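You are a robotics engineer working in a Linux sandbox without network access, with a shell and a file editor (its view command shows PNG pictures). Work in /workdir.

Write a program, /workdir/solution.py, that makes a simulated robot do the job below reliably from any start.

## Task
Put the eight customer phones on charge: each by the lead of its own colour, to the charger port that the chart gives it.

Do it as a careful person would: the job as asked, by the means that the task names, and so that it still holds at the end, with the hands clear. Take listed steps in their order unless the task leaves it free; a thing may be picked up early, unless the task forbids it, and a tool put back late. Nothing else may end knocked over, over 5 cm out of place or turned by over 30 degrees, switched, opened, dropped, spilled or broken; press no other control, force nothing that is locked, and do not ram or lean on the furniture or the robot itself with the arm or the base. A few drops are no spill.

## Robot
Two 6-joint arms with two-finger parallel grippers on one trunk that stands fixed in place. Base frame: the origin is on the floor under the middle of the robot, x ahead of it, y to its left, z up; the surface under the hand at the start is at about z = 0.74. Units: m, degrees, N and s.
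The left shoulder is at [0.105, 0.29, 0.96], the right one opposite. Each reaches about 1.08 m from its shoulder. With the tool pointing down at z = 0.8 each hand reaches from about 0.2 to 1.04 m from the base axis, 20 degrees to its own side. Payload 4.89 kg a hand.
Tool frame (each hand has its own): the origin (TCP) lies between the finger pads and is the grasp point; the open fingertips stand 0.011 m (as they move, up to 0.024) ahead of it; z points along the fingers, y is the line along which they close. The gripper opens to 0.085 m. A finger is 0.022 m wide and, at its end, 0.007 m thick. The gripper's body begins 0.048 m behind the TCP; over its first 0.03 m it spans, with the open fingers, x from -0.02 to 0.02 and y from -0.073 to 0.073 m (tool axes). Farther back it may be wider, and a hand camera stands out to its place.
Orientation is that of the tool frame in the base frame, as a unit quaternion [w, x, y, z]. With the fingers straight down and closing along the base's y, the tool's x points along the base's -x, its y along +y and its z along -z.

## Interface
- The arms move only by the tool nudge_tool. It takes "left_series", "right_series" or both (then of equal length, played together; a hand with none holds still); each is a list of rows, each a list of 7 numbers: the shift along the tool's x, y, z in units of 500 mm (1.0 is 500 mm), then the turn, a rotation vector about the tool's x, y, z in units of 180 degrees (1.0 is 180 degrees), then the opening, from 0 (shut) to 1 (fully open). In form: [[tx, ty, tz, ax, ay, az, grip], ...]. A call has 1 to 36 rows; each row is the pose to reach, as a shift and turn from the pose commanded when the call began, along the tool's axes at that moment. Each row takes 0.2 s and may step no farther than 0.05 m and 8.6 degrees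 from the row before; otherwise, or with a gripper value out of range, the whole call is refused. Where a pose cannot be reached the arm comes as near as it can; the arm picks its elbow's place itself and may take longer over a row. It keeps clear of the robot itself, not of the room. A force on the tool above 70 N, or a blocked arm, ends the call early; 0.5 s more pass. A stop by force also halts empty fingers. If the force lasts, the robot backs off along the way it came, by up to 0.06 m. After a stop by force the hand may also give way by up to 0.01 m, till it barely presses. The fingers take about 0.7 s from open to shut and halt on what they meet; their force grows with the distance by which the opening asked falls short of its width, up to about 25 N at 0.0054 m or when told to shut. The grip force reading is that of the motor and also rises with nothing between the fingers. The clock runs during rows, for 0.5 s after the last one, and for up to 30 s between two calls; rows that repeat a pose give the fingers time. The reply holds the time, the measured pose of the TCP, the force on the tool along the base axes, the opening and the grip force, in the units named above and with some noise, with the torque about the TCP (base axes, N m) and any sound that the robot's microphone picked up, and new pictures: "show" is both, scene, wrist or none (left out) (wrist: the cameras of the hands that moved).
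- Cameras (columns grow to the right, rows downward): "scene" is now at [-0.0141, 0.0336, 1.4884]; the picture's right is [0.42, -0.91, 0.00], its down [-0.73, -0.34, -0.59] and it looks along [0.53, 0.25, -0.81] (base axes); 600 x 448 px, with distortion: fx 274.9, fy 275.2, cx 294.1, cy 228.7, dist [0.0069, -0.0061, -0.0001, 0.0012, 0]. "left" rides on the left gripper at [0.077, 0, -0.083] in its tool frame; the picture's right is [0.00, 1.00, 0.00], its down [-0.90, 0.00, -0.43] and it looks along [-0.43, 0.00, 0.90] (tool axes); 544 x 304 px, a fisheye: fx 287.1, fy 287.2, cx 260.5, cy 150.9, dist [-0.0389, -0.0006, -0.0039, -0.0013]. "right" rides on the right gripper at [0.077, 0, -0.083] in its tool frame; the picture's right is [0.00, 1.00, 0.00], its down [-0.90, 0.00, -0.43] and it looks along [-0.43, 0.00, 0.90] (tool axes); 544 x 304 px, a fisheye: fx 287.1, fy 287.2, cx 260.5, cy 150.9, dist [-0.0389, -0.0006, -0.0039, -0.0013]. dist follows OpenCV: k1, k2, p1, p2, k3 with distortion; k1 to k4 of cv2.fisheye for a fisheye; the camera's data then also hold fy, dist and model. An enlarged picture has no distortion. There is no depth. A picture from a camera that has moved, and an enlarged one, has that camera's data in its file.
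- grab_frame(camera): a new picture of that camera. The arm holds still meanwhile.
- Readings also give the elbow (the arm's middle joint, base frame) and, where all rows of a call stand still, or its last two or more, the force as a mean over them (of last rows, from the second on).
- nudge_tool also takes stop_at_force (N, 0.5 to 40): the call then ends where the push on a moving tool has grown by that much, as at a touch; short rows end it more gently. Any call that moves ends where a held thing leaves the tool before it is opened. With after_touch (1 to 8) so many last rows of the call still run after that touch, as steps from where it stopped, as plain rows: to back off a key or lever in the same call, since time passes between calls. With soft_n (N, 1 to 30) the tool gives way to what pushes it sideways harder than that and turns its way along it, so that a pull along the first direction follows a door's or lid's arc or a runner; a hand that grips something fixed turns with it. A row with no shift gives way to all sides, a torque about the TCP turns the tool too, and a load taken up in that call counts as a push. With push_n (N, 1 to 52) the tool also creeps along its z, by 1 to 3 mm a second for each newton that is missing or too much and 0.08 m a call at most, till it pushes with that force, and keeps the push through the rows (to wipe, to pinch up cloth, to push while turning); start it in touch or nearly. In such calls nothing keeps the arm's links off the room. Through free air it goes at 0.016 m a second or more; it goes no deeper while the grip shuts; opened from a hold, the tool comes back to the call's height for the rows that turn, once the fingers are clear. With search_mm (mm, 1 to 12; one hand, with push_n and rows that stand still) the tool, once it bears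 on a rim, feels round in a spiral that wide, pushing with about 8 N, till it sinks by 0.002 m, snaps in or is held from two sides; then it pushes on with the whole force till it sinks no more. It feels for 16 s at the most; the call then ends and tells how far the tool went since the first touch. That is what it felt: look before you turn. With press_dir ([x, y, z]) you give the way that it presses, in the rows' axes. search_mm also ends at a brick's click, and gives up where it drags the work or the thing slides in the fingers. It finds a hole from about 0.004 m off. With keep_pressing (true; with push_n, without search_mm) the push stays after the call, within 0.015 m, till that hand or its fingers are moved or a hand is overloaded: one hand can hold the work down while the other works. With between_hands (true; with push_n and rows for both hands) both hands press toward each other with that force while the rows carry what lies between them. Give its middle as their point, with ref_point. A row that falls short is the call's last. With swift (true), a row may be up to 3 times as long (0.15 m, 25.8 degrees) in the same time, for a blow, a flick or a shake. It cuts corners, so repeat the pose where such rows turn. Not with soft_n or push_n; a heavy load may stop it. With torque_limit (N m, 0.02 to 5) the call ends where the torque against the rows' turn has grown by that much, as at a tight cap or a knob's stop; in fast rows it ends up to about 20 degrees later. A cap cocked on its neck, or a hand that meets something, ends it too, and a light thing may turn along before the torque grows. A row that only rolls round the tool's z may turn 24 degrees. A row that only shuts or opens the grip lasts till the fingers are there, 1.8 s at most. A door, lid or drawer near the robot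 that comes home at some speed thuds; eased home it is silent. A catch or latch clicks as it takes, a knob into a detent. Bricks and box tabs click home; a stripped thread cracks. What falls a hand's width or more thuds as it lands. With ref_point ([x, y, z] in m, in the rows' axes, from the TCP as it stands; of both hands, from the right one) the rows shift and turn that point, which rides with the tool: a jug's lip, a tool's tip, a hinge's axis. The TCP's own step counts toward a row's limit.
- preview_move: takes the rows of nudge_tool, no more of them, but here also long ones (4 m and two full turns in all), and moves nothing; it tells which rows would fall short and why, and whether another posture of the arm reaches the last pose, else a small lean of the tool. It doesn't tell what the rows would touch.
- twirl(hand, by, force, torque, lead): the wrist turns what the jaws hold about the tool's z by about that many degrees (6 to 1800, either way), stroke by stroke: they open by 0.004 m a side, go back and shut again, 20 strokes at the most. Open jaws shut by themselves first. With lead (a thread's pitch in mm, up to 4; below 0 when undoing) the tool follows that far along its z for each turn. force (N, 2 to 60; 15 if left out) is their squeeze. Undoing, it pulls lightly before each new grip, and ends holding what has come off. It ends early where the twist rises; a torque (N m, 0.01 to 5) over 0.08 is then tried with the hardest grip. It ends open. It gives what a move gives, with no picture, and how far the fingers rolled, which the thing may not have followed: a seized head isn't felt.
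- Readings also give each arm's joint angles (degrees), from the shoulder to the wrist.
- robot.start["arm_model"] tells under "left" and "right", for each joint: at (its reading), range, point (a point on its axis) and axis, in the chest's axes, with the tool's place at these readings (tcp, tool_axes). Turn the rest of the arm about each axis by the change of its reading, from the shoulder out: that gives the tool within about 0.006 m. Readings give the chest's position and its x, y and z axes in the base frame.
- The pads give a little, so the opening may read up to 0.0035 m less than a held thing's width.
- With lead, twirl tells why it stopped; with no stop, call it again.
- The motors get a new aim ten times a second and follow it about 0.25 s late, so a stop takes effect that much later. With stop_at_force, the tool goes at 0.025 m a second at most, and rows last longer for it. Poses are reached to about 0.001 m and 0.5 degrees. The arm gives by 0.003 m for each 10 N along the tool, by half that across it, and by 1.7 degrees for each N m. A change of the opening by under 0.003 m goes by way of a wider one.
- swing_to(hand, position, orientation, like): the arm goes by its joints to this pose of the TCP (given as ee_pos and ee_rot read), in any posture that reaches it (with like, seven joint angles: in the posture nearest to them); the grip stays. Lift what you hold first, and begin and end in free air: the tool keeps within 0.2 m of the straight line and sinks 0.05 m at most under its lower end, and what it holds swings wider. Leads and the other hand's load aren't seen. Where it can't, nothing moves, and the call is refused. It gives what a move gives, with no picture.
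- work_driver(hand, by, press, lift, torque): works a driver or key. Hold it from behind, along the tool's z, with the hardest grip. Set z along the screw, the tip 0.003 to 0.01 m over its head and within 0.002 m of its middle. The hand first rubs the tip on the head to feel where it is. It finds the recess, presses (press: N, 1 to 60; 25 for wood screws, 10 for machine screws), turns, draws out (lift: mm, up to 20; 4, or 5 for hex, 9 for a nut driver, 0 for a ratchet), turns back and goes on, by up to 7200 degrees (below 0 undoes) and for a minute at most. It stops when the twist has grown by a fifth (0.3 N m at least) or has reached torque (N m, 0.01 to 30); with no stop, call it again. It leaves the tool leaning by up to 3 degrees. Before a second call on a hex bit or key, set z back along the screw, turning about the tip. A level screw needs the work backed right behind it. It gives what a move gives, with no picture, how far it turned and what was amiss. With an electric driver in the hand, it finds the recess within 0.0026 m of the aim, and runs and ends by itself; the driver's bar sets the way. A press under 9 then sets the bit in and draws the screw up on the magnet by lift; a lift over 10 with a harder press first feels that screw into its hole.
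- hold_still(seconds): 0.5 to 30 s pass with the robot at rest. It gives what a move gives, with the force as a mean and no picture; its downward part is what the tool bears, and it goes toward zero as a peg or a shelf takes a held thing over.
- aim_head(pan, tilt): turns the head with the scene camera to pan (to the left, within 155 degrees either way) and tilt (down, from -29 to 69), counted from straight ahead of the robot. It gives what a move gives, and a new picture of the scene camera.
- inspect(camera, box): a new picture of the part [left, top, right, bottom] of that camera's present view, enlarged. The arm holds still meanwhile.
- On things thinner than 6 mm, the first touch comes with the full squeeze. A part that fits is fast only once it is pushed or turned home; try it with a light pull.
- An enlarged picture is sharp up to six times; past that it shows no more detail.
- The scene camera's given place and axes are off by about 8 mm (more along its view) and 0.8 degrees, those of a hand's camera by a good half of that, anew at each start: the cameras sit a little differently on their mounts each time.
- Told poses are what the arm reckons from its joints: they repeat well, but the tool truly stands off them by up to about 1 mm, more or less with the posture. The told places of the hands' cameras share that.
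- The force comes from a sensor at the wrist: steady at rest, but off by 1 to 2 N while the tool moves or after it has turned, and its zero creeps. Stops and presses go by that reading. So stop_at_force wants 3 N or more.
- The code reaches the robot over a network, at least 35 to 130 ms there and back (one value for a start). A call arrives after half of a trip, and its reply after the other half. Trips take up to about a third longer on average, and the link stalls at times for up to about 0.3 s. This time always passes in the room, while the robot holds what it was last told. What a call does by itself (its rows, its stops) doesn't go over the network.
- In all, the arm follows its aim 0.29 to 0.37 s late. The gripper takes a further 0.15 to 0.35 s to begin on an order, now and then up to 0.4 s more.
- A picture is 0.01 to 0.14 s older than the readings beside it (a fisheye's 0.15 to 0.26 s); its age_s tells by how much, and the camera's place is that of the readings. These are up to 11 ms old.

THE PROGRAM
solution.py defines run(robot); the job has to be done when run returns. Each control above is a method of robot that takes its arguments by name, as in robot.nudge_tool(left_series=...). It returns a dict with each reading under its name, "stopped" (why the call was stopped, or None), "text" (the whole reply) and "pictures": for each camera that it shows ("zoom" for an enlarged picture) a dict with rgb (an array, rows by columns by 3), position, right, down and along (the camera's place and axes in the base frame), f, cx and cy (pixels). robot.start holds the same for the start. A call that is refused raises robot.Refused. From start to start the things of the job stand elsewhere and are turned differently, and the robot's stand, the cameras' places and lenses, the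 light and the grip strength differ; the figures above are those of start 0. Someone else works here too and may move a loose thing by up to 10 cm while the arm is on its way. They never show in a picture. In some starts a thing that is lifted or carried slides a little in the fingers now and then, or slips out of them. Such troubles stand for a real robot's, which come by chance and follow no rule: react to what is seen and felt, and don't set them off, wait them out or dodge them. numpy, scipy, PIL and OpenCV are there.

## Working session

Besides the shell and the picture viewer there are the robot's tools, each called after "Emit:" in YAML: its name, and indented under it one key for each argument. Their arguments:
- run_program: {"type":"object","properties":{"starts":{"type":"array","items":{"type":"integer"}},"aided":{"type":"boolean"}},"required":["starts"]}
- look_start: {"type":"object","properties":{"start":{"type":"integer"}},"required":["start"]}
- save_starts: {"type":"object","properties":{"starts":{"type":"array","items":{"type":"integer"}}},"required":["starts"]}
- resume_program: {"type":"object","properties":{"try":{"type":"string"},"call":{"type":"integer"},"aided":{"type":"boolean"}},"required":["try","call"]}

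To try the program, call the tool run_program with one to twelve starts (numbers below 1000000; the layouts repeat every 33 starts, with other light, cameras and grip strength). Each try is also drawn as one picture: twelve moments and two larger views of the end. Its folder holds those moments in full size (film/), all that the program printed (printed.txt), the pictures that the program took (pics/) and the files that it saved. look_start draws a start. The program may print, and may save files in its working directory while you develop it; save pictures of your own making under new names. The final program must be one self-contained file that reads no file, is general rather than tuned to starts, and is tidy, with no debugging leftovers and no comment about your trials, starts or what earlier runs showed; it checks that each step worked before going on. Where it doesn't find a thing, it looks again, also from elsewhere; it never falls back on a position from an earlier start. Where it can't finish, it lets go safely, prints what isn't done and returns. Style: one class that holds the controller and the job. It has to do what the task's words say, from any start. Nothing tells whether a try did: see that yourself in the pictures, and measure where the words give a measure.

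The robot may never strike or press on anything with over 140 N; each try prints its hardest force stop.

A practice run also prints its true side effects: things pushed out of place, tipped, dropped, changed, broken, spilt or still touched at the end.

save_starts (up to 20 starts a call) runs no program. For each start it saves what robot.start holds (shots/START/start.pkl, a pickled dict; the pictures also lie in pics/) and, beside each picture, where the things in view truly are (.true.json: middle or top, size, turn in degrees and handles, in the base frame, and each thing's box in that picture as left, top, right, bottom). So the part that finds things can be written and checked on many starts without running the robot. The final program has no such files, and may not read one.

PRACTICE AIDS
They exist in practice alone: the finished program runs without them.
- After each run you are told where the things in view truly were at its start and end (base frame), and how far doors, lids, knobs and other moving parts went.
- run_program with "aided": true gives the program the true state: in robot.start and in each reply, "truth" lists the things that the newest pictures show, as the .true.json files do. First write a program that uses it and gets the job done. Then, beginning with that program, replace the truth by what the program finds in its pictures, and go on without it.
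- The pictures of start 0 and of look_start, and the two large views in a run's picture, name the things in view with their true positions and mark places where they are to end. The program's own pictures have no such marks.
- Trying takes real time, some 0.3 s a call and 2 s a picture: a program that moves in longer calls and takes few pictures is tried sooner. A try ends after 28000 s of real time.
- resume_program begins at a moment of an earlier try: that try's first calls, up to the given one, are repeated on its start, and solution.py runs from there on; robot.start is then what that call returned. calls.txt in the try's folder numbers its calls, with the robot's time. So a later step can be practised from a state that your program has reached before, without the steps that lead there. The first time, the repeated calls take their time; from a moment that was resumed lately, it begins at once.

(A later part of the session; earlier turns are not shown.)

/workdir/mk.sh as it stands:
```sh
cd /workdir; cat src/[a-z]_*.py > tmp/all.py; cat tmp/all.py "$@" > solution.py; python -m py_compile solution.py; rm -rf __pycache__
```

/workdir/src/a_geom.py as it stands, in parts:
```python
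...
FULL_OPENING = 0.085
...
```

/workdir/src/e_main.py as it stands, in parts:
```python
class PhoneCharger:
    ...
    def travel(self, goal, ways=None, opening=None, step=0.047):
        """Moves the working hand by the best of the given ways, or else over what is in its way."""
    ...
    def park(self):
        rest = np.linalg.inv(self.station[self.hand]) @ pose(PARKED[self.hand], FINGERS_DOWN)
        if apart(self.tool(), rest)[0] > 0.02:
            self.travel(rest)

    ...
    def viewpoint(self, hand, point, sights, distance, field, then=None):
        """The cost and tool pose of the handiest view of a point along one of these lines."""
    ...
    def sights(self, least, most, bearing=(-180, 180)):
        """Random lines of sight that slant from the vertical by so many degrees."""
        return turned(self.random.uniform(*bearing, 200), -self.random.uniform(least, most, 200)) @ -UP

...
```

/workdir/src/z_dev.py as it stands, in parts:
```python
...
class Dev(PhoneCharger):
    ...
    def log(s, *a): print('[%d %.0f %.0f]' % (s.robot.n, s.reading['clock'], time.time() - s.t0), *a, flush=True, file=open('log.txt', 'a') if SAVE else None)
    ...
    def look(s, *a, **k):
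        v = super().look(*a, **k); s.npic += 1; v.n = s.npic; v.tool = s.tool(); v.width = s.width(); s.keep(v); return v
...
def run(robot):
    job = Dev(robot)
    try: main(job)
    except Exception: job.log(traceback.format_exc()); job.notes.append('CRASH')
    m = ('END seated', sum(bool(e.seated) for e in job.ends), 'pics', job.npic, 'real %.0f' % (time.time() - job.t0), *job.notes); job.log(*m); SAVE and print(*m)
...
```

```bash
cd /workdir; sed -n 401,800p src/e_main.py; cat src/z_dev.py
```

```text
    # ------------------------------------------------------------ taking plugs up

    def approach(self, end, held):
        """For each way round: the tool's pose in front of the socket and with the plug home."""
        home = end.seats @ np.linalg.inv(held)[..., None, :, :]
        over = 0.1445 - end.socket[2] if end.name == "phone" else 0.0
        return shifted(home, unit(home[..., :3, 2] * [-1, -1, 0]) * 0.03
                       + (over + end.shape.tip[-1, 0] + 0.01) * UP), home

    def seat_costs(self, hand, end, held, width):
        """What it costs to plug in with such a hold, for each way round."""
        before, home = self.approach(end, held)
        room, tangle = self.room(hand, np.array([before, home, backed_off(home)]), width + 0.008)
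        lean = unit(home[..., :3, 2] * [1, 1, 0])
        awkward = 1 - lean[..., 0 if end.name == "charger" else 1]
        return np.where(room.min(0) < 0, np.inf, 4 * awkward + 30 * tangle.mean(0))

    def choose_grip(self, end, plug, views=()):
        """The best grip on a lying plug; direct if it can be plugged in with that grip."""
        grips, best = grips_of(end.shape, plug), None
        for grip in grips:
            grip.crowd, gap = min((crowding(views, grip, gap) - gap if views else -gap, gap)
                                  for gap in (7 * MM, 4 * MM, 2.2 * MM))
            grip.opening = grip.width + 2 * gap
        tools, width = np.array([grip.tool for grip in grips]), grips[0].width
        for hand in HANDS:
            room, tangle = self.room(hand, np.array([tools, hovering(tools)]), width + 0.014)
            plugging = np.full(len(grips), np.inf)
            if end.name == "charger" or end.other.seated:
                holds = np.array([grip.held for grip in grips])
                plugging = self.seat_costs(hand, end, holds, width).min(1)
            costs = (np.minimum(plugging, 7) + 0.5 * self.effort(hand, tools) + 30 * tangle.max(0)
                     + 2.5 * (hand != self.hand) + np.where(room.min(0) < 0, np.inf, 0))
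            for grip, cost, direct in zip(grips, costs, plugging < 7):
                cost += 40 * max(grip.crowd, 0) + grip.short / MM
                cost += abs(grip.slope - (40 if direct else 85)) / 25
                if cost < (best.cost if best else np.inf):
                    best = Record(**vars(grip), cost=cost, hand=hand, direct=direct, end=end)
        return best

    def line_up(self, end, plug):
        """Measures a plug from close by and ends hovering at it. Gives the grip, or None."""
        views, grip = [], self.choose_grip(end, plug)
        for _ in range(4):
            if grip is None:
                return None
            if grip.hand != self.hand:
                views = []
            self.use(grip.hand)
            hover, middle = hovering(grip.tool), out_of(plug, [-end.shape.length / 2, 0, 0])
            main = unit(middle - out_of(hover, HAND_CAMERA))
            if all(unit(middle - view.frame[:3, 3]) @ main > 0.9 for view in views):
                sights = self.sights(5, 42)
                sights = sights[np.argsort(-abs(sights @ unit(np.cross(main, plug[:3, 0]))))]
                cost, frame = min((self.viewpoint(self.hand, middle, sights[:count], distance,
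                                                  (0.17, 0.55), hover) for count, distance
                                   in ((60, 0.2), (100, 0.28))), key=lambda option: np.isinf(option[0]))
                if np.isinf(cost):
                    return None
                self.travel(frame, opening=grip.width + 0.024)
                views.append(self.look_at_desk(middle, 0.04))
            self.travel(hover, opening=grip.width + 0.014)
            views.append(self.look_at_desk(middle, 0.034))
            plug, share = measure_plug(views[-3:], end.label, end.shape, plug, self.random)
            if share < 0.55:
                return None
            grip = self.choose_grip(end, plug, views[-3:])
            if grip and grip.crowd > 0.12:
                return None
            if grip and grip.hand == self.hand:
                distance, angle = apart(hovering(grip.tool), hover)
                if distance < 0.02 and angle < 20:
                    return grip
        return None

    def line_up_on_cable(self, end, view, trace):
        """Hovers at a free stretch of the lead's cable. Gives the grip, or None."""
        cable = Record(name="cable", colour=end.colour, label=end.label, shape=CABLE, other=end)
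        grips = [self.choose_grip(cable, stretch, [view])
                 for stretch in straight_stretches(trace, self.random)[:15]]
        grip = min((grip for grip in grips if grip and grip.crowd < 0.05),
                   key=lambda grip: grip.cost - 200 * grip.opening, default=None)
        if grip:
            self.use(grip.hand)
            self.travel(hovering(grip.tool), opening=grip.opening)
        return grip

    def find_grip(self, end):
        """Hovers at the plug, or else at the lead's other plug or its cable. None if it can't."""
        earlier = self.sightings_of(end, self.surveys) if end.near is None else []
        if end.laid is not None:
            earlier, end.laid = [(end, end.laid)], None
        for which, plug in earlier:
            if grip := self.line_up(which, plug):
                return grip
        tried = []
        for view, trace in self.search(end):
            for which, plug in self.sightings_of(end, [view]):
                if all(which is not other or apart(plug, old)[0] > 0.01 for other, old in tried):
                    tried.append((which, plug))
                    if grip := self.line_up(which, plug):
                        return grip
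            if len(trace) and (grip := self.line_up_on_cable(end, view, trace)):
                return grip
        return None

    def holding(self):
        shape = self.held.end.shape
        return max(shape.thick - 2.5 * MM, 0.8 * MM) < self.width() < shape.width + 1.8 * MM

    def close_on(self, grip):
        self.held = grip
        self.set_fingers(0.0)
        if not self.holding():
            raise RuntimeError("the fingers did not close on it")

    def pick(self, grip):
        """Goes down from hovering and takes hold; for a cable, right down to the desk."""
        self.glide(shifted(grip.tool, 0.016 * UP), opening=grip.opening)
        before = self.force()
        self.glide(grip.tool, grip.tool, step=0.007)
        if self.force()[2] - before[2] > 6:
            raise RuntimeError("a finger came down on something")
        if grip.end.name == "cable":
            self.glide(shifted(grip.tool, -5 * MM * UP), step=MM, stop_at_force=3)
        self.close_on(grip)
        shape = grip.end.shape
        if grip.direct and shape.width > shape.thick and abs((grip.skew + 45) % 90 - 45) > 8:
            self.check_hold()
            grip.direct = self.seat_costs(self.hand, grip.end, grip.held, grip.width).min() < 8

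    def unplug(self, end):
        """Draws a plug out of the charger with the grip that put it there."""
        grip = end.seated
        self.use(grip.hand)
        self.travel(backed_off(grip.tool), opening=grip.width + 0.006)
        self.glide(grip.tool, grip.tool, step=0.01)
        self.close_on(grip)
        self.glide(shifted(grip.tool, 0.022 * UP), step=0.003)
        if not self.holding():
            raise RuntimeError("its plug did not come out of the charger")
        end.seated, grip.direct = None, False
        self.glide(shifted(grip.tool, [-0.08, 0, 0.05]))

    # ------------------------------------------------------------ carrying and laying out

    def carry(self, stops, goal):
        """Brings the held plug by these places to the goal, lifting a loose lead clear first."""
        here = self.tool()[:3, 3]
        ways = [[here + 0.04 * UP, *stops]]
        if not self.held.end.other.seated:
            ways = []
            for height, wide in product((0.38, 0.33, 0.27), (0.24, 0.19)):
                way = [here[:2]]
                if here[0] > -0.04:
                    side = np.copysign(wide, here[1])
                    way += [(min(here[0], 0.2), side), (-0.1, side)]
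                ways.append([here + 0.04 * UP, *(np.append(p, height) for p in way), *stops])
        self.travel(goal, ways, step=0.035)
        if not self.holding():
            raise RuntimeError("it slipped out of the fingers")

    def detour(self, end):
        """Places by which a lead that is plugged in at one end goes round from desk to socket."""
        right = min(end.socket[1], end.other.socket[1])
        stops = [np.array([-0.1, right - 0.06, 0.14]), np.array([0.0, right - 0.1, 0.2])]
        return stops if end.name == "phone" else stops[:1]

    def lying_places(self, count=2500):
        """Random ways to put the held plug down, the best first: costs, plug and tool poses."""
        grip, end, draw = self.held, self.held.end, self.random.uniform
        shape, tied = end.shape, end.other.seated
        places, yaw = draw((-0.25, -0.34, 0), (-0.08, 0.28, 0), (count, 3)), draw(0, 360, count)
        if tied:
            bearing = draw(155, 205, count)
            places = end.other.socket * [1, 1, 0] + 0.22 * turned(bearing)[:, :, 0]
            yaw = bearing + draw(-20, 20, count)
        flat = grip.skew if shape.width == shape.thick else 180 * round(grip.skew / 180)
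        bank = (grip.skew - flat) * self.random.choice([0, 0, 0.33, 0.67, 1], count)
        plugs = pose(places + shape.thick / 2 * UP, turned(yaw, 0, flat))
        tools = pose(places + breadth(shape, bank + 90)[:, None] / 2 * UP,
                     turned(yaw, 0, flat + bank)) @ np.linalg.inv(grip.held)
        lowest = carried(tools, finger_corners(grip.width + 0.01))[..., 2].min(1)
        tools = shifted(tools, np.maximum(1.2 * MM - lowest, 0)[:, None] * UP)
        if end.name == "cable":
            plugs = pose(places, turned(yaw + 90))
        strip = grid(np.linspace(-0.08 if tied else -0.33, 0.02, 16), (-0.02, 0, 0.02), [0])
        cover = self.clutter(carried(plugs, strip), end.label).mean(1)
        room = self.room(self.hand, np.array([tools, hovering(tools)]), grip.width + 0.014)[0].min(0)
        costs = 20 * cover + self.effort(self.hand, tools) + abs(bank) / 20
        return [(costs[k], plugs[k], tools[k]) for k in np.argsort(costs) if room[k] > 0]

    def lay_out(self):
        """Puts the held lead down flat in front of the charger, ready for a better grip."""
        end, tied = self.held.end, self.held.end.other.seated
        wanted = end if tied or end.name == "charger" else end.other
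        options = []
        for cost, plug, tool in self.lying_places()[:120:3]:
            lying = plug if wanted is end else plug @ pose([-0.32, 0, 0], turned(180))
            after = self.choose_grip(wanted, lying)
            options.append((cost + (after.cost if after else 20), plug, tool, lying))
            if len(options) > 10 and min(option[0] for option in options) < cost + 3:
                break
        if not options:
            raise RuntimeError("there is no room to lay it out")
        _, plug, tool, lying = min(options, key=lambda option: option[0])
        stops = [tool[:3, 3] + 0.03 * UP]
        if not tied:
            stops.insert(0, stops[0] + 0.3 * UP - 0.27 * plug[:3, 0])
        elif self.tool()[0, 3] > 0 and self.tool()[2, 3] > 0.1:
            stops = self.detour(end)[::-1] + stops
        self.carry(stops, shifted(tool, 0.01 * UP))
        self.glide(tool, step=0.005)
        self.release(0.014, hovering(tool))
        wanted.near = (plug[:3, 3] + 2 * lying[:3, 3]) / 3
        wanted.laid = plug if end.name == "charger" else None

    def release(self, gap, away):
        self.set_fingers(self.held.width + gap)
        self.held = None
        self.glide(away, step=0.02)

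    # ------------------------------------------------------------ plugging in

    def landing(self, end):
        """The way from the port to a bare place where the loose end can be taken up again."""
        options = []
        for bearing in range(140, 231, 10):
            plug = pose(end.socket * [1, 1, 0] + 5 * MM * UP, turned(bearing)) @ pose([0.2, 0, 0])
            spots = out_of(plug, grid(np.linspace(-0.06, 0.05, 8), np.linspace(-0.04, 0.04, 5), [0]))
            grip = self.choose_grip(Record(**{**vars(end.other), "other": Record(seated=True)}), plug)
            options.append((10 * self.clutter(spots, end.label).mean() + abs(bearing - 190) / 40
                            + (grip.cost if grip else 20) / 3, bearing))
        return turned(min(options)[1])[:, 0]

    def check_hold(self):
        """Measures again how the plug sits in the fingers."""
        tool, grip, shape = self.tool(), self.held, self.held.end.shape
        guess = tool @ grip.held
        view = self.look(out_of(guess, [-shape.length / 2, 0, 0]), 0.028)
        view.pads = Record(tool=tool, gap=self.width())
        across = 1 - 0.6 * abs(grip.held[1, 1:3])
        spread = np.array([1.5 * MM, *0.5 * MM * across, 0.06, *0.04 * across[::-1]])
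        changes = np.diag([2.5 * MM, 2 * MM, 2 * MM, 0.3, 0.09, 0.09])
        best = 0.7
        for change in (np.zeros(6), *changes, *-changes, *2 * changes, *-2 * changes):
            plug, share = fit_plug([view], shape, about_middle(guess, shape, change), spread)
            share -= 0.04 * change.any()
            if share > best:
                best, grip.held = share, np.linalg.inv(tool) @ plug
            if best > 0.85:
                break

    def push_home(self, seat):
        """Pushes the held plug into its socket and tells whether it snapped in."""
        held, tip = self.held.held, self.held.end.shape.tip[-1, 0]
        home = seat @ np.linalg.inv(held)

        def height():
            return (self.tool() @ held)[2, 3] - seat[2, 3]

        def snapped():
            return "snap" in self.reading["text"] and height() < 3 * MM

        def press(start, force):
            self.glide(start, shifted(start, -(height() + 0.012) * UP), step=0.002, stop_at_force=force)
            return snapped()

        def press_on():
            return height() < tip - 2.5 * MM and press(self.tool(), 25)

        above = shifted(home, (tip + 2.5 * MM) * UP)
        self.glide(shifted(home, height() * UP), above, above, step=0.015)
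        if press(shifted(above, (above - self.tool())[:3, 3] * [0.8, 0.8, 0]), 12) or press_on():
            return True
        self.glide(shifted(home, (tip + MM) * UP), step=0.004)
        self.play([shifted(home, (tip + MM) * UP)] * 3, push_n=18, search_mm=4,
                  press_dir=(-home[2, :3]).tolist())
        return snapped() or press_on()

    def insert(self):
        """Carries the held plug to its socket, plugs it in and lets go."""
        grip, end, planned = self.held, self.held.end, self.held.held
        before, home = self.approach(end, planned)
        way = (self.seat_costs(self.hand, end, planned, grip.width)
               + 0.3 * self.effort(self.hand, home)).argmin()
        front = before[way][:3, 3]
        if end.other.seated:
            stops = self.detour(end)
        else:
            outward, foot = self.landing(end), end.socket * [1, 1, 0]
            end.other.near = foot + 0.19 * outward
            stops = [foot + 0.29 * outward + 0.3 * UP, foot + 0.2 * outward + 0.165 * UP]
        self.carry(stops, before[way])
        for _ in range(2):
            self.check_hold()
            slide, turn = apart(planned, grip.held)
            if slide > 0.006 or turn > 15 or not self.holding():
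                raise RuntimeError("it has shifted in the fingers")
            if self.push_home(end.seats[way]):
                end.seated, grip.tool = grip, self.tool()
                self.release(0.008, backed_off(grip.tool))
                return
            self.glide(shifted(self.tool(), (front[2] - self.tool()[2, 3]) * UP), before[way], step=0.01)
        raise RuntimeError("its plug did not go into the socket")

    # ------------------------------------------------------------ the job

    def connect(self, pair):
        """Plugs one lead into the charger and then into its phone."""
        for _ in range(12):
            end = next((end for end in pair if not end.seated), None)
            if end is None:
                return
            try:
                if grip := self.find_grip(end):
                    self.pick(grip)
                elif end.name == "phone":
                    self.unplug(end.other)
                else:
                    print(f"The {end.colour} lead was not found where it can be gripped.")
                    return
                if self.held.direct:
                    self.insert()
                else:
                    self.lay_out()
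            except self.troubles as trouble:
                print(f"The {end.colour} lead: {trouble}.")
                for either in pair:
                    either.near = self.tool()[:3, 3]
                self.recover()

    def recover(self):
        """Puts down what the fingers still hold and gets them clear."""
        for _ in range(3):
            if self.held and self.width() > 0.8 * MM and self.tool()[2, 3] > 0.04:
                if not getattr(self.held.end, "seated", None):
                    with suppress(*self.troubles):
                        self.lay_out()
        with suppress(*self.troubles):
            if self.held:
                self.release(0.008, hovering(self.tool()))
            else:
                self.glide(hovering(self.tool()))

    def prepare(self):
        self.find_station()
        for self.hand in HANDS[::-1]:
            self.park()
        self.read_job()
        self.use("left")
        self.survey(SEARCH_SPOTS[2])

    def run(self):
        self.prepare()
        for end in self.ends[::2]:
            self.connect((end, end.other))
        self.park()


def run(robot):
    PhoneCharger(robot).run()


import pickle, time, functools, traceback, zlib
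np.set_printoptions(suppress=True, linewidth=200)
SAVE = True; LIMIT = 1e9
def E(F): return '(%.1f %.1f %.1f | %.0f %.0f %.0f)' % (*F[:3, 3] * 1000, *(Rotation.from_matrix(F[:3, :3] @ turned(0, 0.001)).as_euler('ZYX', degrees=True)))
def D(A, B): G = np.linalg.inv(A) @ B; return '(%.1f %.1f %.1f | %.1f %.1f %.1f)' % (*G[:3, 3] * 1000, *np.degrees(Rotation.from_matrix(G[:3, :3]).as_rotvec()))
class Counted:
    def __init__(s, r): s.r, s.n = r, 0
    def __getattr__(s, k):
        a = getattr(s.r, k)
        if k in ('start', 'Refused'): return a
        def f(**kw): s.n += 1; return a(**kw)
        return f
class Dev(PhoneCharger):
    def __init__(s, robot):
        global JOB; JOB = s; s.t0 = time.time(); s.npic = 0; s.notes = []
        super().__init__(Counted(robot))
    def log(s, *a): print('[%d %.0f %.0f]' % (s.robot.n, s.reading['clock'], time.time() - s.t0), *a, flush=True, file=open('log.txt', 'a') if SAVE else None)
    def play(s, frames, opening=None, **o):
        if s.reading['clock'] > LIMIT: raise TimeoutError
        r = super().play(frames, opening, **o)
        extra = [l for l in s.reading['text'].split('\n') if l and not l.startswith(('left_', 'right_', 'clock', 'chest', 'head p', 'left joints', 'right joints'))]
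        s.log('  mv', s.hand[0], len(frames), E(s.tool() @ pose(rot=FINGERS_DOWN)), 'err', ((s.tool() - frames[-1])[:3, 3] * 1000).round(1), 'F', s.force(), 'w %.1f' % (s.width() * 1000), *(extra or [r or '']))
        return r
    def look(s, *a, **k):
        v = super().look(*a, **k); s.npic += 1; v.n = s.npic; v.tool = s.tool(); v.width = s.width(); s.keep(v); return v
    def look_at_desk(s, *a, **k):
        v = super().look_at_desk(*a, **k); s.keep(v); return v
    def keep(s, v):
        if SAVE: open('v%03d.pkz' % v.n, 'wb').write(zlib.compress(pickle.dumps(dict(vars(v), rgb=v.rgb.astype(np.uint8))), 1))
    def survey(s, *a, **k):
        v = super().survey(*a, **k); s.log('survey', a[0].round(2), v and v.n); return v
    def calibrate(s):
        super().calibrate(); s.log('calibrated', s.hand, D(np.eye(4), s.station[s.hand]), D(np.eye(4), s.mount[s.hand]))
    def note(s, k, end): s.notes.append('%s:%s' % (k, end.colour[:2] + end.name[:2]))
    def told_grip(s, g): s.log('GRIP', g and '%s %s direct %d slope %d side %d width %.0f open %.0f crowd %.2f short %.1f skew %.0f cost %.1f' % (g.end.name, g.hand, g.direct, g.slope, g.side, g.width * 1000, g.opening * 1000, g.crowd, g.short * 1000, g.skew, g.cost)); return g
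    def line_up(s, end, plug): s.log('line up', end.colour, end.name, E(plug)); return s.told_grip(super().line_up(end, plug))
    def line_up_on_cable(s, end, *a): s.note('CABLE', end); return s.told_grip(super().line_up_on_cable(end, *a))
    def connect(s, pair):
        s.log('=====', pair[0].colour); super().connect(pair); s.log('DONE' if pair[1].seated else 'FAILED', pair[0].colour); after_lead(s, pair)
    def lay_out(s): s.log('lay out'); s.held.end.name == 'charger' or s.note('lay', s.held.end); return super().lay_out()
    def unplug(s, end): s.log('UNPLUG'); s.note('UNPLUG', end); return super().unplug(end)
    def landing(s, end): r = super().landing(end); s.log('landing %.0f' % (np.degrees(np.arctan2(r[1], r[0])) % 360)); return r
    def push_home(s, seat):
        n = s.robot.n; r = super().push_home(seat); s.log('PUSH', r, 'calls', s.robot.n - n, D(seat, s.tool() @ s.held.held))
        if not r: s.note('MISS', s.held.end)
        return r
    def check_hold(s):
        old = s.held.held; FITS.clear(); r = super().check_hold(); s.log('hold v%d' % s.npic, D(old, s.held.held), '%.2f %.2f n%d' % (FITS[0], max(FITS), len(FITS))); mark([s.npic], s.held.end.shape, s.tool() @ s.held.held); return r
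    def recover(s): m = traceback.format_exc().split('\n')[-2]; s.log('TROUBLE', m); return super().recover()
def after_lead(job, pair): pass
FITS = []; MARKS = []
def mark(ns, shape, F):
    MARKS.append((ns, vars(shape), F))
    if SAVE: pickle.dump(MARKS, open('marks.pkl', 'wb'))
def spy(name, show):
    f = globals()[name]
    def g(*a, **k): r = f(*a, **k); show(r, *a); return r
    globals()[name] = g
spy('fit_plug', lambda r, *a: FITS.append(r[1]))
spy('measure_plug', lambda r, vs, l, sh, *a: (JOB.log('measured', [v.n for v in vs], E(r[0]), '%.2f' % r[1]), mark([v.n for v in vs], sh, r[0])))
spy('spot_plugs', lambda r, v, l, sh, *a: r and JOB.log(' spotted v%d w%.0f' % (v.n, sh.width * 1000), *['%.2f%s' % (q, E(F)) for q, F in r]))
spy('adjust', lambda r, si, *a: JOB.log(' adjust', [len(x[1]) for x in si], '%.2f' % r[2], D(np.eye(4), r[0]), D(np.eye(4), r[1])))
spy('name_colours', lambda r, *a: JOB.log('colours', *r[0], '%.2f' % r[1]))
def run(robot):
    job = Dev(robot)
    try: main(job)
    except Exception: job.log(traceback.format_exc()); job.notes.append('CRASH')
    m = ('END seated', sum(bool(e.seated) for e in job.ends), 'pics', job.npic, 'real %.0f' % (time.time() - job.t0), *job.notes); job.log(*m); SAVE and print(*m)
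def main(job): job.run()
```

```bash
cd /workdir; cat > tmp/main.py <<'EOF'
LIMIT = 1300
def after_lead(job, pair):
    v = job.look(np.array([0.02, 0.0, 0.1]), 0.3, 'scene'); job.log('scene v%d' % v.n)
def main(job):
    try: job.run()
    except TimeoutError: job.log('TIMEOUT')
    global LIMIT; LIMIT = 1e9
    job.park()
    for p, r in (((0.0, 0.06, 0.07), 0.07), ((0.0, -0.06, 0.07), 0.07), ((0.11, 0.07, 0.15), 0.08), ((0.11, -0.07, 0.15), 0.08), ((0.05, 0, 0.1), 0.2)):
        v = job.look(np.array(p), r, 'scene'); job.log('final scene v%d' % v.n)
    for p, sl in (((0.0, 0.06, 0.065), (65, 80)), ((0.0, -0.06, 0.065), (65, 80)), ((0.11, -0.07, 0.14), (65, 80)), ((0.11, 0.07, 0.14), (65, 80))):
        c, f = job.viewpoint(job.hand, np.array(p), job.sights(*sl, (-10, 10)), 0.3, (0.17, 0.3))
        if np.isinf(c): continue
        job.travel(f, opening=FULL_OPENING); v = job.look(np.array(p), 0.075); job.log('final hand v%d' % v.n)
    job.park()
EOF
sh mk.sh tmp/main.py; ls runs
```

```text
003_start0
004_start0
004_start1
004_start10
004_start11
004_start2
004_start3
004_start4
004_start5
004_start6
004_start7
004_start8
004_start9
005_start0
006_start0
007_start0
008_start0
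008_start1
008_start5
008_start8
009_start0
009_start1
009_start5
009_start8
```

Emit:
run_program:
  starts: [1,5,12,0]

```text
start 1: the program ran to its end; ended at 1101 s after 600 calls; force stops 0; side effects: none; picture: runs/010_start1/film.png
truly, at the start (base frame, m): red lead middle [0.861, 0.414, 0.742]; blue lead middle [0.814, 0.544, 0.742]; blue charger plug middle [0.775, 0.45, 0.744], turned -12.0 degrees; blue phone plug middle [0.812, 0.443, 0.744], turned 141.0 degrees; yellow lead middle [0.66, 0.552, 0.742]; yellow charger plug middle [0.683, 0.453, 0.744], turned 24.0 degrees; yellow phone plug middle [0.718, 0.468, 0.745], turned -18.0 degrees; green lead middle [0.531, 0.452, 0.742]; green charger plug middle [0.554, 0.354, 0.744], turned 24.0 degrees; green phone plug middle [0.588, 0.369, 0.744], turned 117.0 degrees; white lead middle [0.522, 0.094, 0.742]; white charger plug middle [0.557, 0.188, 0.744], turned -31.0 degrees; white phone plug middle [0.589, 0.169, 0.744], turned 50.0 degrees; orange lead middle [0.658, -0.074, 0.742]; orange charger plug middle [0.64, 0.025, 0.744], turned -1.0 degrees; orange phone plug middle [0.678, 0.026, 0.745], turned -19.0 degrees
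truly, at the end (base frame, m): red lead middle [0.715, 0.349, 0.866]; red charger plug middle [0.678, 0.33, 0.814], turned -90.0 degrees; red phone plug middle [0.787, 0.374, 0.893], turned 91.0 degrees; blue lead middle [0.71, 0.348, 0.864]; blue charger plug middle [0.678, 0.359, 0.814], turned -90.0 degrees; blue phone plug middle [0.788, 0.34, 0.897], turned 91.0 degrees; yellow lead middle [0.718, 0.281, 0.848]; yellow charger plug middle [0.678, 0.27, 0.814], turned -90.0 degrees; yellow phone plug middle [0.788, 0.306, 0.873], turned 30.0 degrees; green lead middle [0.712, 0.279, 0.858]; green charger plug middle [0.678, 0.3, 0.814], turned -91.0 degrees; green phone plug middle [0.788, 0.271, 0.893], turned 88.0 degrees; white lead middle [0.779, 0.202, 0.874]; white charger plug middle [0.679, 0.178, 0.814], turned 90.0 degrees; white phone plug middle [0.788, 0.238, 0.897], turned -87.0 degrees; orange lead middle [0.732, 0.25, 0.914]
The blue lead: it has shifted in the fingers.
The green lead: it has shifted in the fingers.
The white lead: it has shifted in the fingers.
END seated 16 pics 169 real 2339 lay:reph lay:reph lay:blph lay:blph lay:blph MISS:blph lay:blph lay:grph lay:grph lay:grph lay:grph lay:grph lay:grph lay:grph lay:grph MISS:whph lay:whph lay:puph

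start 5: the program ran to its end; ended at 1064 s after 622 calls; force stops 0; side effects: none; picture: runs/010_start5/film.png
truly, at the start (base frame, m): red lead middle [0.738, 0.623, 0.744]; red charger plug middle [0.748, 0.521, 0.744], turned 16.0 degrees; red phone plug middle [0.783, 0.535, 0.744], turned 22.0 degrees; blue lead middle [0.689, 0.626, 0.742]; blue charger plug middle [0.648, 0.534, 0.744], turned -14.0 degrees; blue phone plug middle [0.683, 0.525, 0.744], turned 66.0 degrees; yellow lead middle [0.591, 0.589, 0.742]; yellow charger plug middle [0.568, 0.491, 0.744], turned -2.0 degrees; yellow phone plug middle [0.606, 0.488, 0.745], turned -45.0 degrees; green lead middle [0.373, 0.573, 0.742]; green charger plug middle [0.397, 0.475, 0.744], turned 25.0 degrees; green phone plug middle [0.432, 0.491, 0.744], turned 118.0 degrees; white lead middle [0.483, 0.069, 0.742]; white charger plug middle [0.443, 0.162, 0.744], turned 12.0 degrees; white phone plug middle [0.48, 0.17, 0.744], turned 94.0 degrees; orange lead middle [0.585, -0.024, 0.742]
truly, at the end (base frame, m): red lead middle [0.61, 0.359, 0.879]; red charger plug middle [0.529, 0.379, 0.815], turned -90.0 degrees; red phone plug middle [0.639, 0.42, 0.893], turned 94.0 degrees; blue lead middle [0.592, 0.402, 0.865]; blue charger plug middle [0.528, 0.409, 0.814], turned -89.0 degrees; blue phone plug middle [0.638, 0.389, 0.897], turned 92.0 degrees; yellow lead middle [0.592, 0.33, 0.859]; yellow charger plug middle [0.528, 0.319, 0.815], turned -88.0 degrees; yellow phone plug middle [0.637, 0.354, 0.875], turned 75.0 degrees; green lead middle [0.566, 0.358, 0.875]; green charger plug middle [0.528, 0.349, 0.814], turned -90.0 degrees; green phone plug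 middle [0.638, 0.322, 0.894], turned 88.0 degrees; white lead middle [0.566, 0.283, 0.926]; white charger plug middle [0.528, 0.229, 0.814], turned 91.0 degrees; white phone plug middle [0.638, 0.287, 0.897], turned -89.0 degrees; orange lead middle [0.568, 0.259, 0.864]
The orange lead: no free way for the arm.
END seated 15 pics 162 real 2311 MISS:reph MISS:grch lay:orph lay:orph lay:orph lay:orph lay:orph lay:orph lay:orph lay:puph lay:puph lay:puph lay:puph lay:puph lay:puph lay:puph lay:puph lay:puph lay:puph lay:puph

start 12: the program ran to its end; ended at 1052 s after 539 calls; force stops 0; side effects: none; picture: runs/010_start12/film.png
truly, at the start (base frame, m): red lead middle [0.862, 0.569, 0.742]; blue lead middle [0.782, 0.666, 0.742]; blue charger plug middle [0.73, 0.579, 0.744], turned -20.0 degrees; blue phone plug middle [0.766, 0.566, 0.744], turned 68.0 degrees; yellow lead middle [0.67, 0.68, 0.742]; yellow charger plug middle [0.639, 0.585, 0.744], turned -10.0 degrees; yellow phone plug middle [0.677, 0.577, 0.745], turned -94.0 degrees; green lead middle [0.485, 0.546, 0.742]; green charger plug middle [0.521, 0.451, 0.744], turned 32.0 degrees; green phone plug middle [0.553, 0.471, 0.744], turned 125.0 degrees; white lead middle [0.535, 0.109, 0.742]; white charger plug middle [0.517, 0.208, 0.744], turned -1.0 degrees; white phone plug middle [0.555, 0.207, 0.744], turned 81.0 degrees; orange lead middle [0.672, 0.076, 0.742]; orange charger plug middle [0.664, 0.176, 0.744], turned -7.0 degrees; orange phone plug middle [0.702, 0.173, 0.745], turned -25.0 degrees
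truly, at the end (base frame, m): red lead middle [0.704, 0.415, 0.88]; red charger plug middle [0.628, 0.43, 0.815], turned -90.0 degrees; red phone plug middle [0.739, 0.47, 0.893], turned -90.0 degrees; blue lead middle [0.674, 0.456, 0.867]; blue charger plug middle [0.628, 0.459, 0.814], turned -92.0 degrees; blue phone plug middle [0.738, 0.439, 0.897], turned -90.0 degrees; yellow lead middle [0.716, 0.361, 0.871]; yellow charger plug middle [0.628, 0.369, 0.814], turned -91.0 degrees; yellow phone plug middle [0.738, 0.405, 0.873], turned -76.0 degrees; green lead middle [0.659, 0.378, 0.857]; green charger plug middle [0.628, 0.399, 0.815], turned -91.0 degrees; green phone plug middle [0.736, 0.37, 0.894], turned 91.0 degrees; white lead middle [0.707, 0.28, 0.886]; white charger plug middle [0.628, 0.279, 0.814], turned 90.0 degrees; white phone plug middle [0.736, 0.337, 0.898], turned -92.0 degrees; orange lead middle [0.669, 0.324, 0.926]
The purple lead: it has shifted in the fingers.
The pink lead: it has shifted in the fingers.
The pink lead: its plug did not go into the socket.
The pink lead: its plug did not go into the socket.
The pink lead: its plug did not go into the socket.
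END seated 16 pics 143 real 2759 lay:grph lay:grph lay:grph lay:grph lay:grph lay:puph lay:puph lay:piph MISS:piph MISS:piph lay:piph MISS:piph MISS:piph lay:piph MISS:piph MISS:piph lay:piph

start 0: the program ran to its end; ended at 736 s after 410 calls; force stops 0; side effects: none; picture: runs/010_start0/film.png
truly, at the start (base frame, m): red lead middle [0.725, 0.514, 0.743]; red charger plug middle [0.746, 0.415, 0.745], turned 23.0 degrees; red phone plug middle [0.781, 0.431, 0.744], turned 79.0 degrees; blue lead middle [0.771, 0.449, 0.745]; blue charger plug middle [0.736, 0.356, 0.744], turned -10.0 degrees; blue phone plug middle [0.774, 0.35, 0.744], turned 58.0 degrees; yellow lead middle [0.659, 0.485, 0.743]; yellow charger plug middle [0.588, 0.413, 0.744], turned -34.0 degrees; yellow phone plug middle [0.619, 0.39, 0.745], turned -33.0 degrees; green lead middle [0.327, 0.477, 0.742]; green charger plug middle [0.364, 0.383, 0.744], turned 33.0 degrees; green phone plug middle [0.396, 0.404, 0.744], turned 126.0 degrees; white lead middle [0.385, -0.08, 0.742]; white charger plug middle [0.36, 0.018, 0.744], turned 3.0 degrees; white phone plug middle [0.398, 0.02, 0.744], turned 85.0 degrees; orange lead middle [0.51, -0.064, 0.742]
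truly, at the end (base frame, m): red lead middle [0.586, 0.287, 0.866]; red charger plug middle [0.528, 0.28, 0.814], turned -90.0 degrees; red phone plug middle [0.639, 0.323, 0.893], turned 91.0 degrees; blue lead middle [0.585, 0.293, 0.88]; blue charger plug middle [0.528, 0.309, 0.815], turned -90.0 degrees; blue phone plug middle [0.638, 0.289, 0.897], turned 89.0 degrees; yellow lead middle [0.585, 0.242, 0.859]; yellow charger plug middle [0.528, 0.219, 0.814], turned -88.0 degrees; yellow phone plug middle [0.638, 0.255, 0.873], turned 120.0 degrees; green lead middle [0.571, 0.231, 0.859]; green charger plug middle [0.528, 0.249, 0.814], turned -89.0 degrees; green phone plug middle [0.637, 0.222, 0.893], turned -90.0 degrees; white lead middle [0.612, 0.138, 0.882]; white charger plug middle [0.528, 0.129, 0.814], turned 90.0 degrees; white phone plug middle [0.638, 0.187, 0.897], turned -92.0 degrees; orange lead middle [0.558, 0.16, 0.854]
END seated 16 pics 120 real 1658 CABLE:rech lay:reca lay:reph MISS:orph
```

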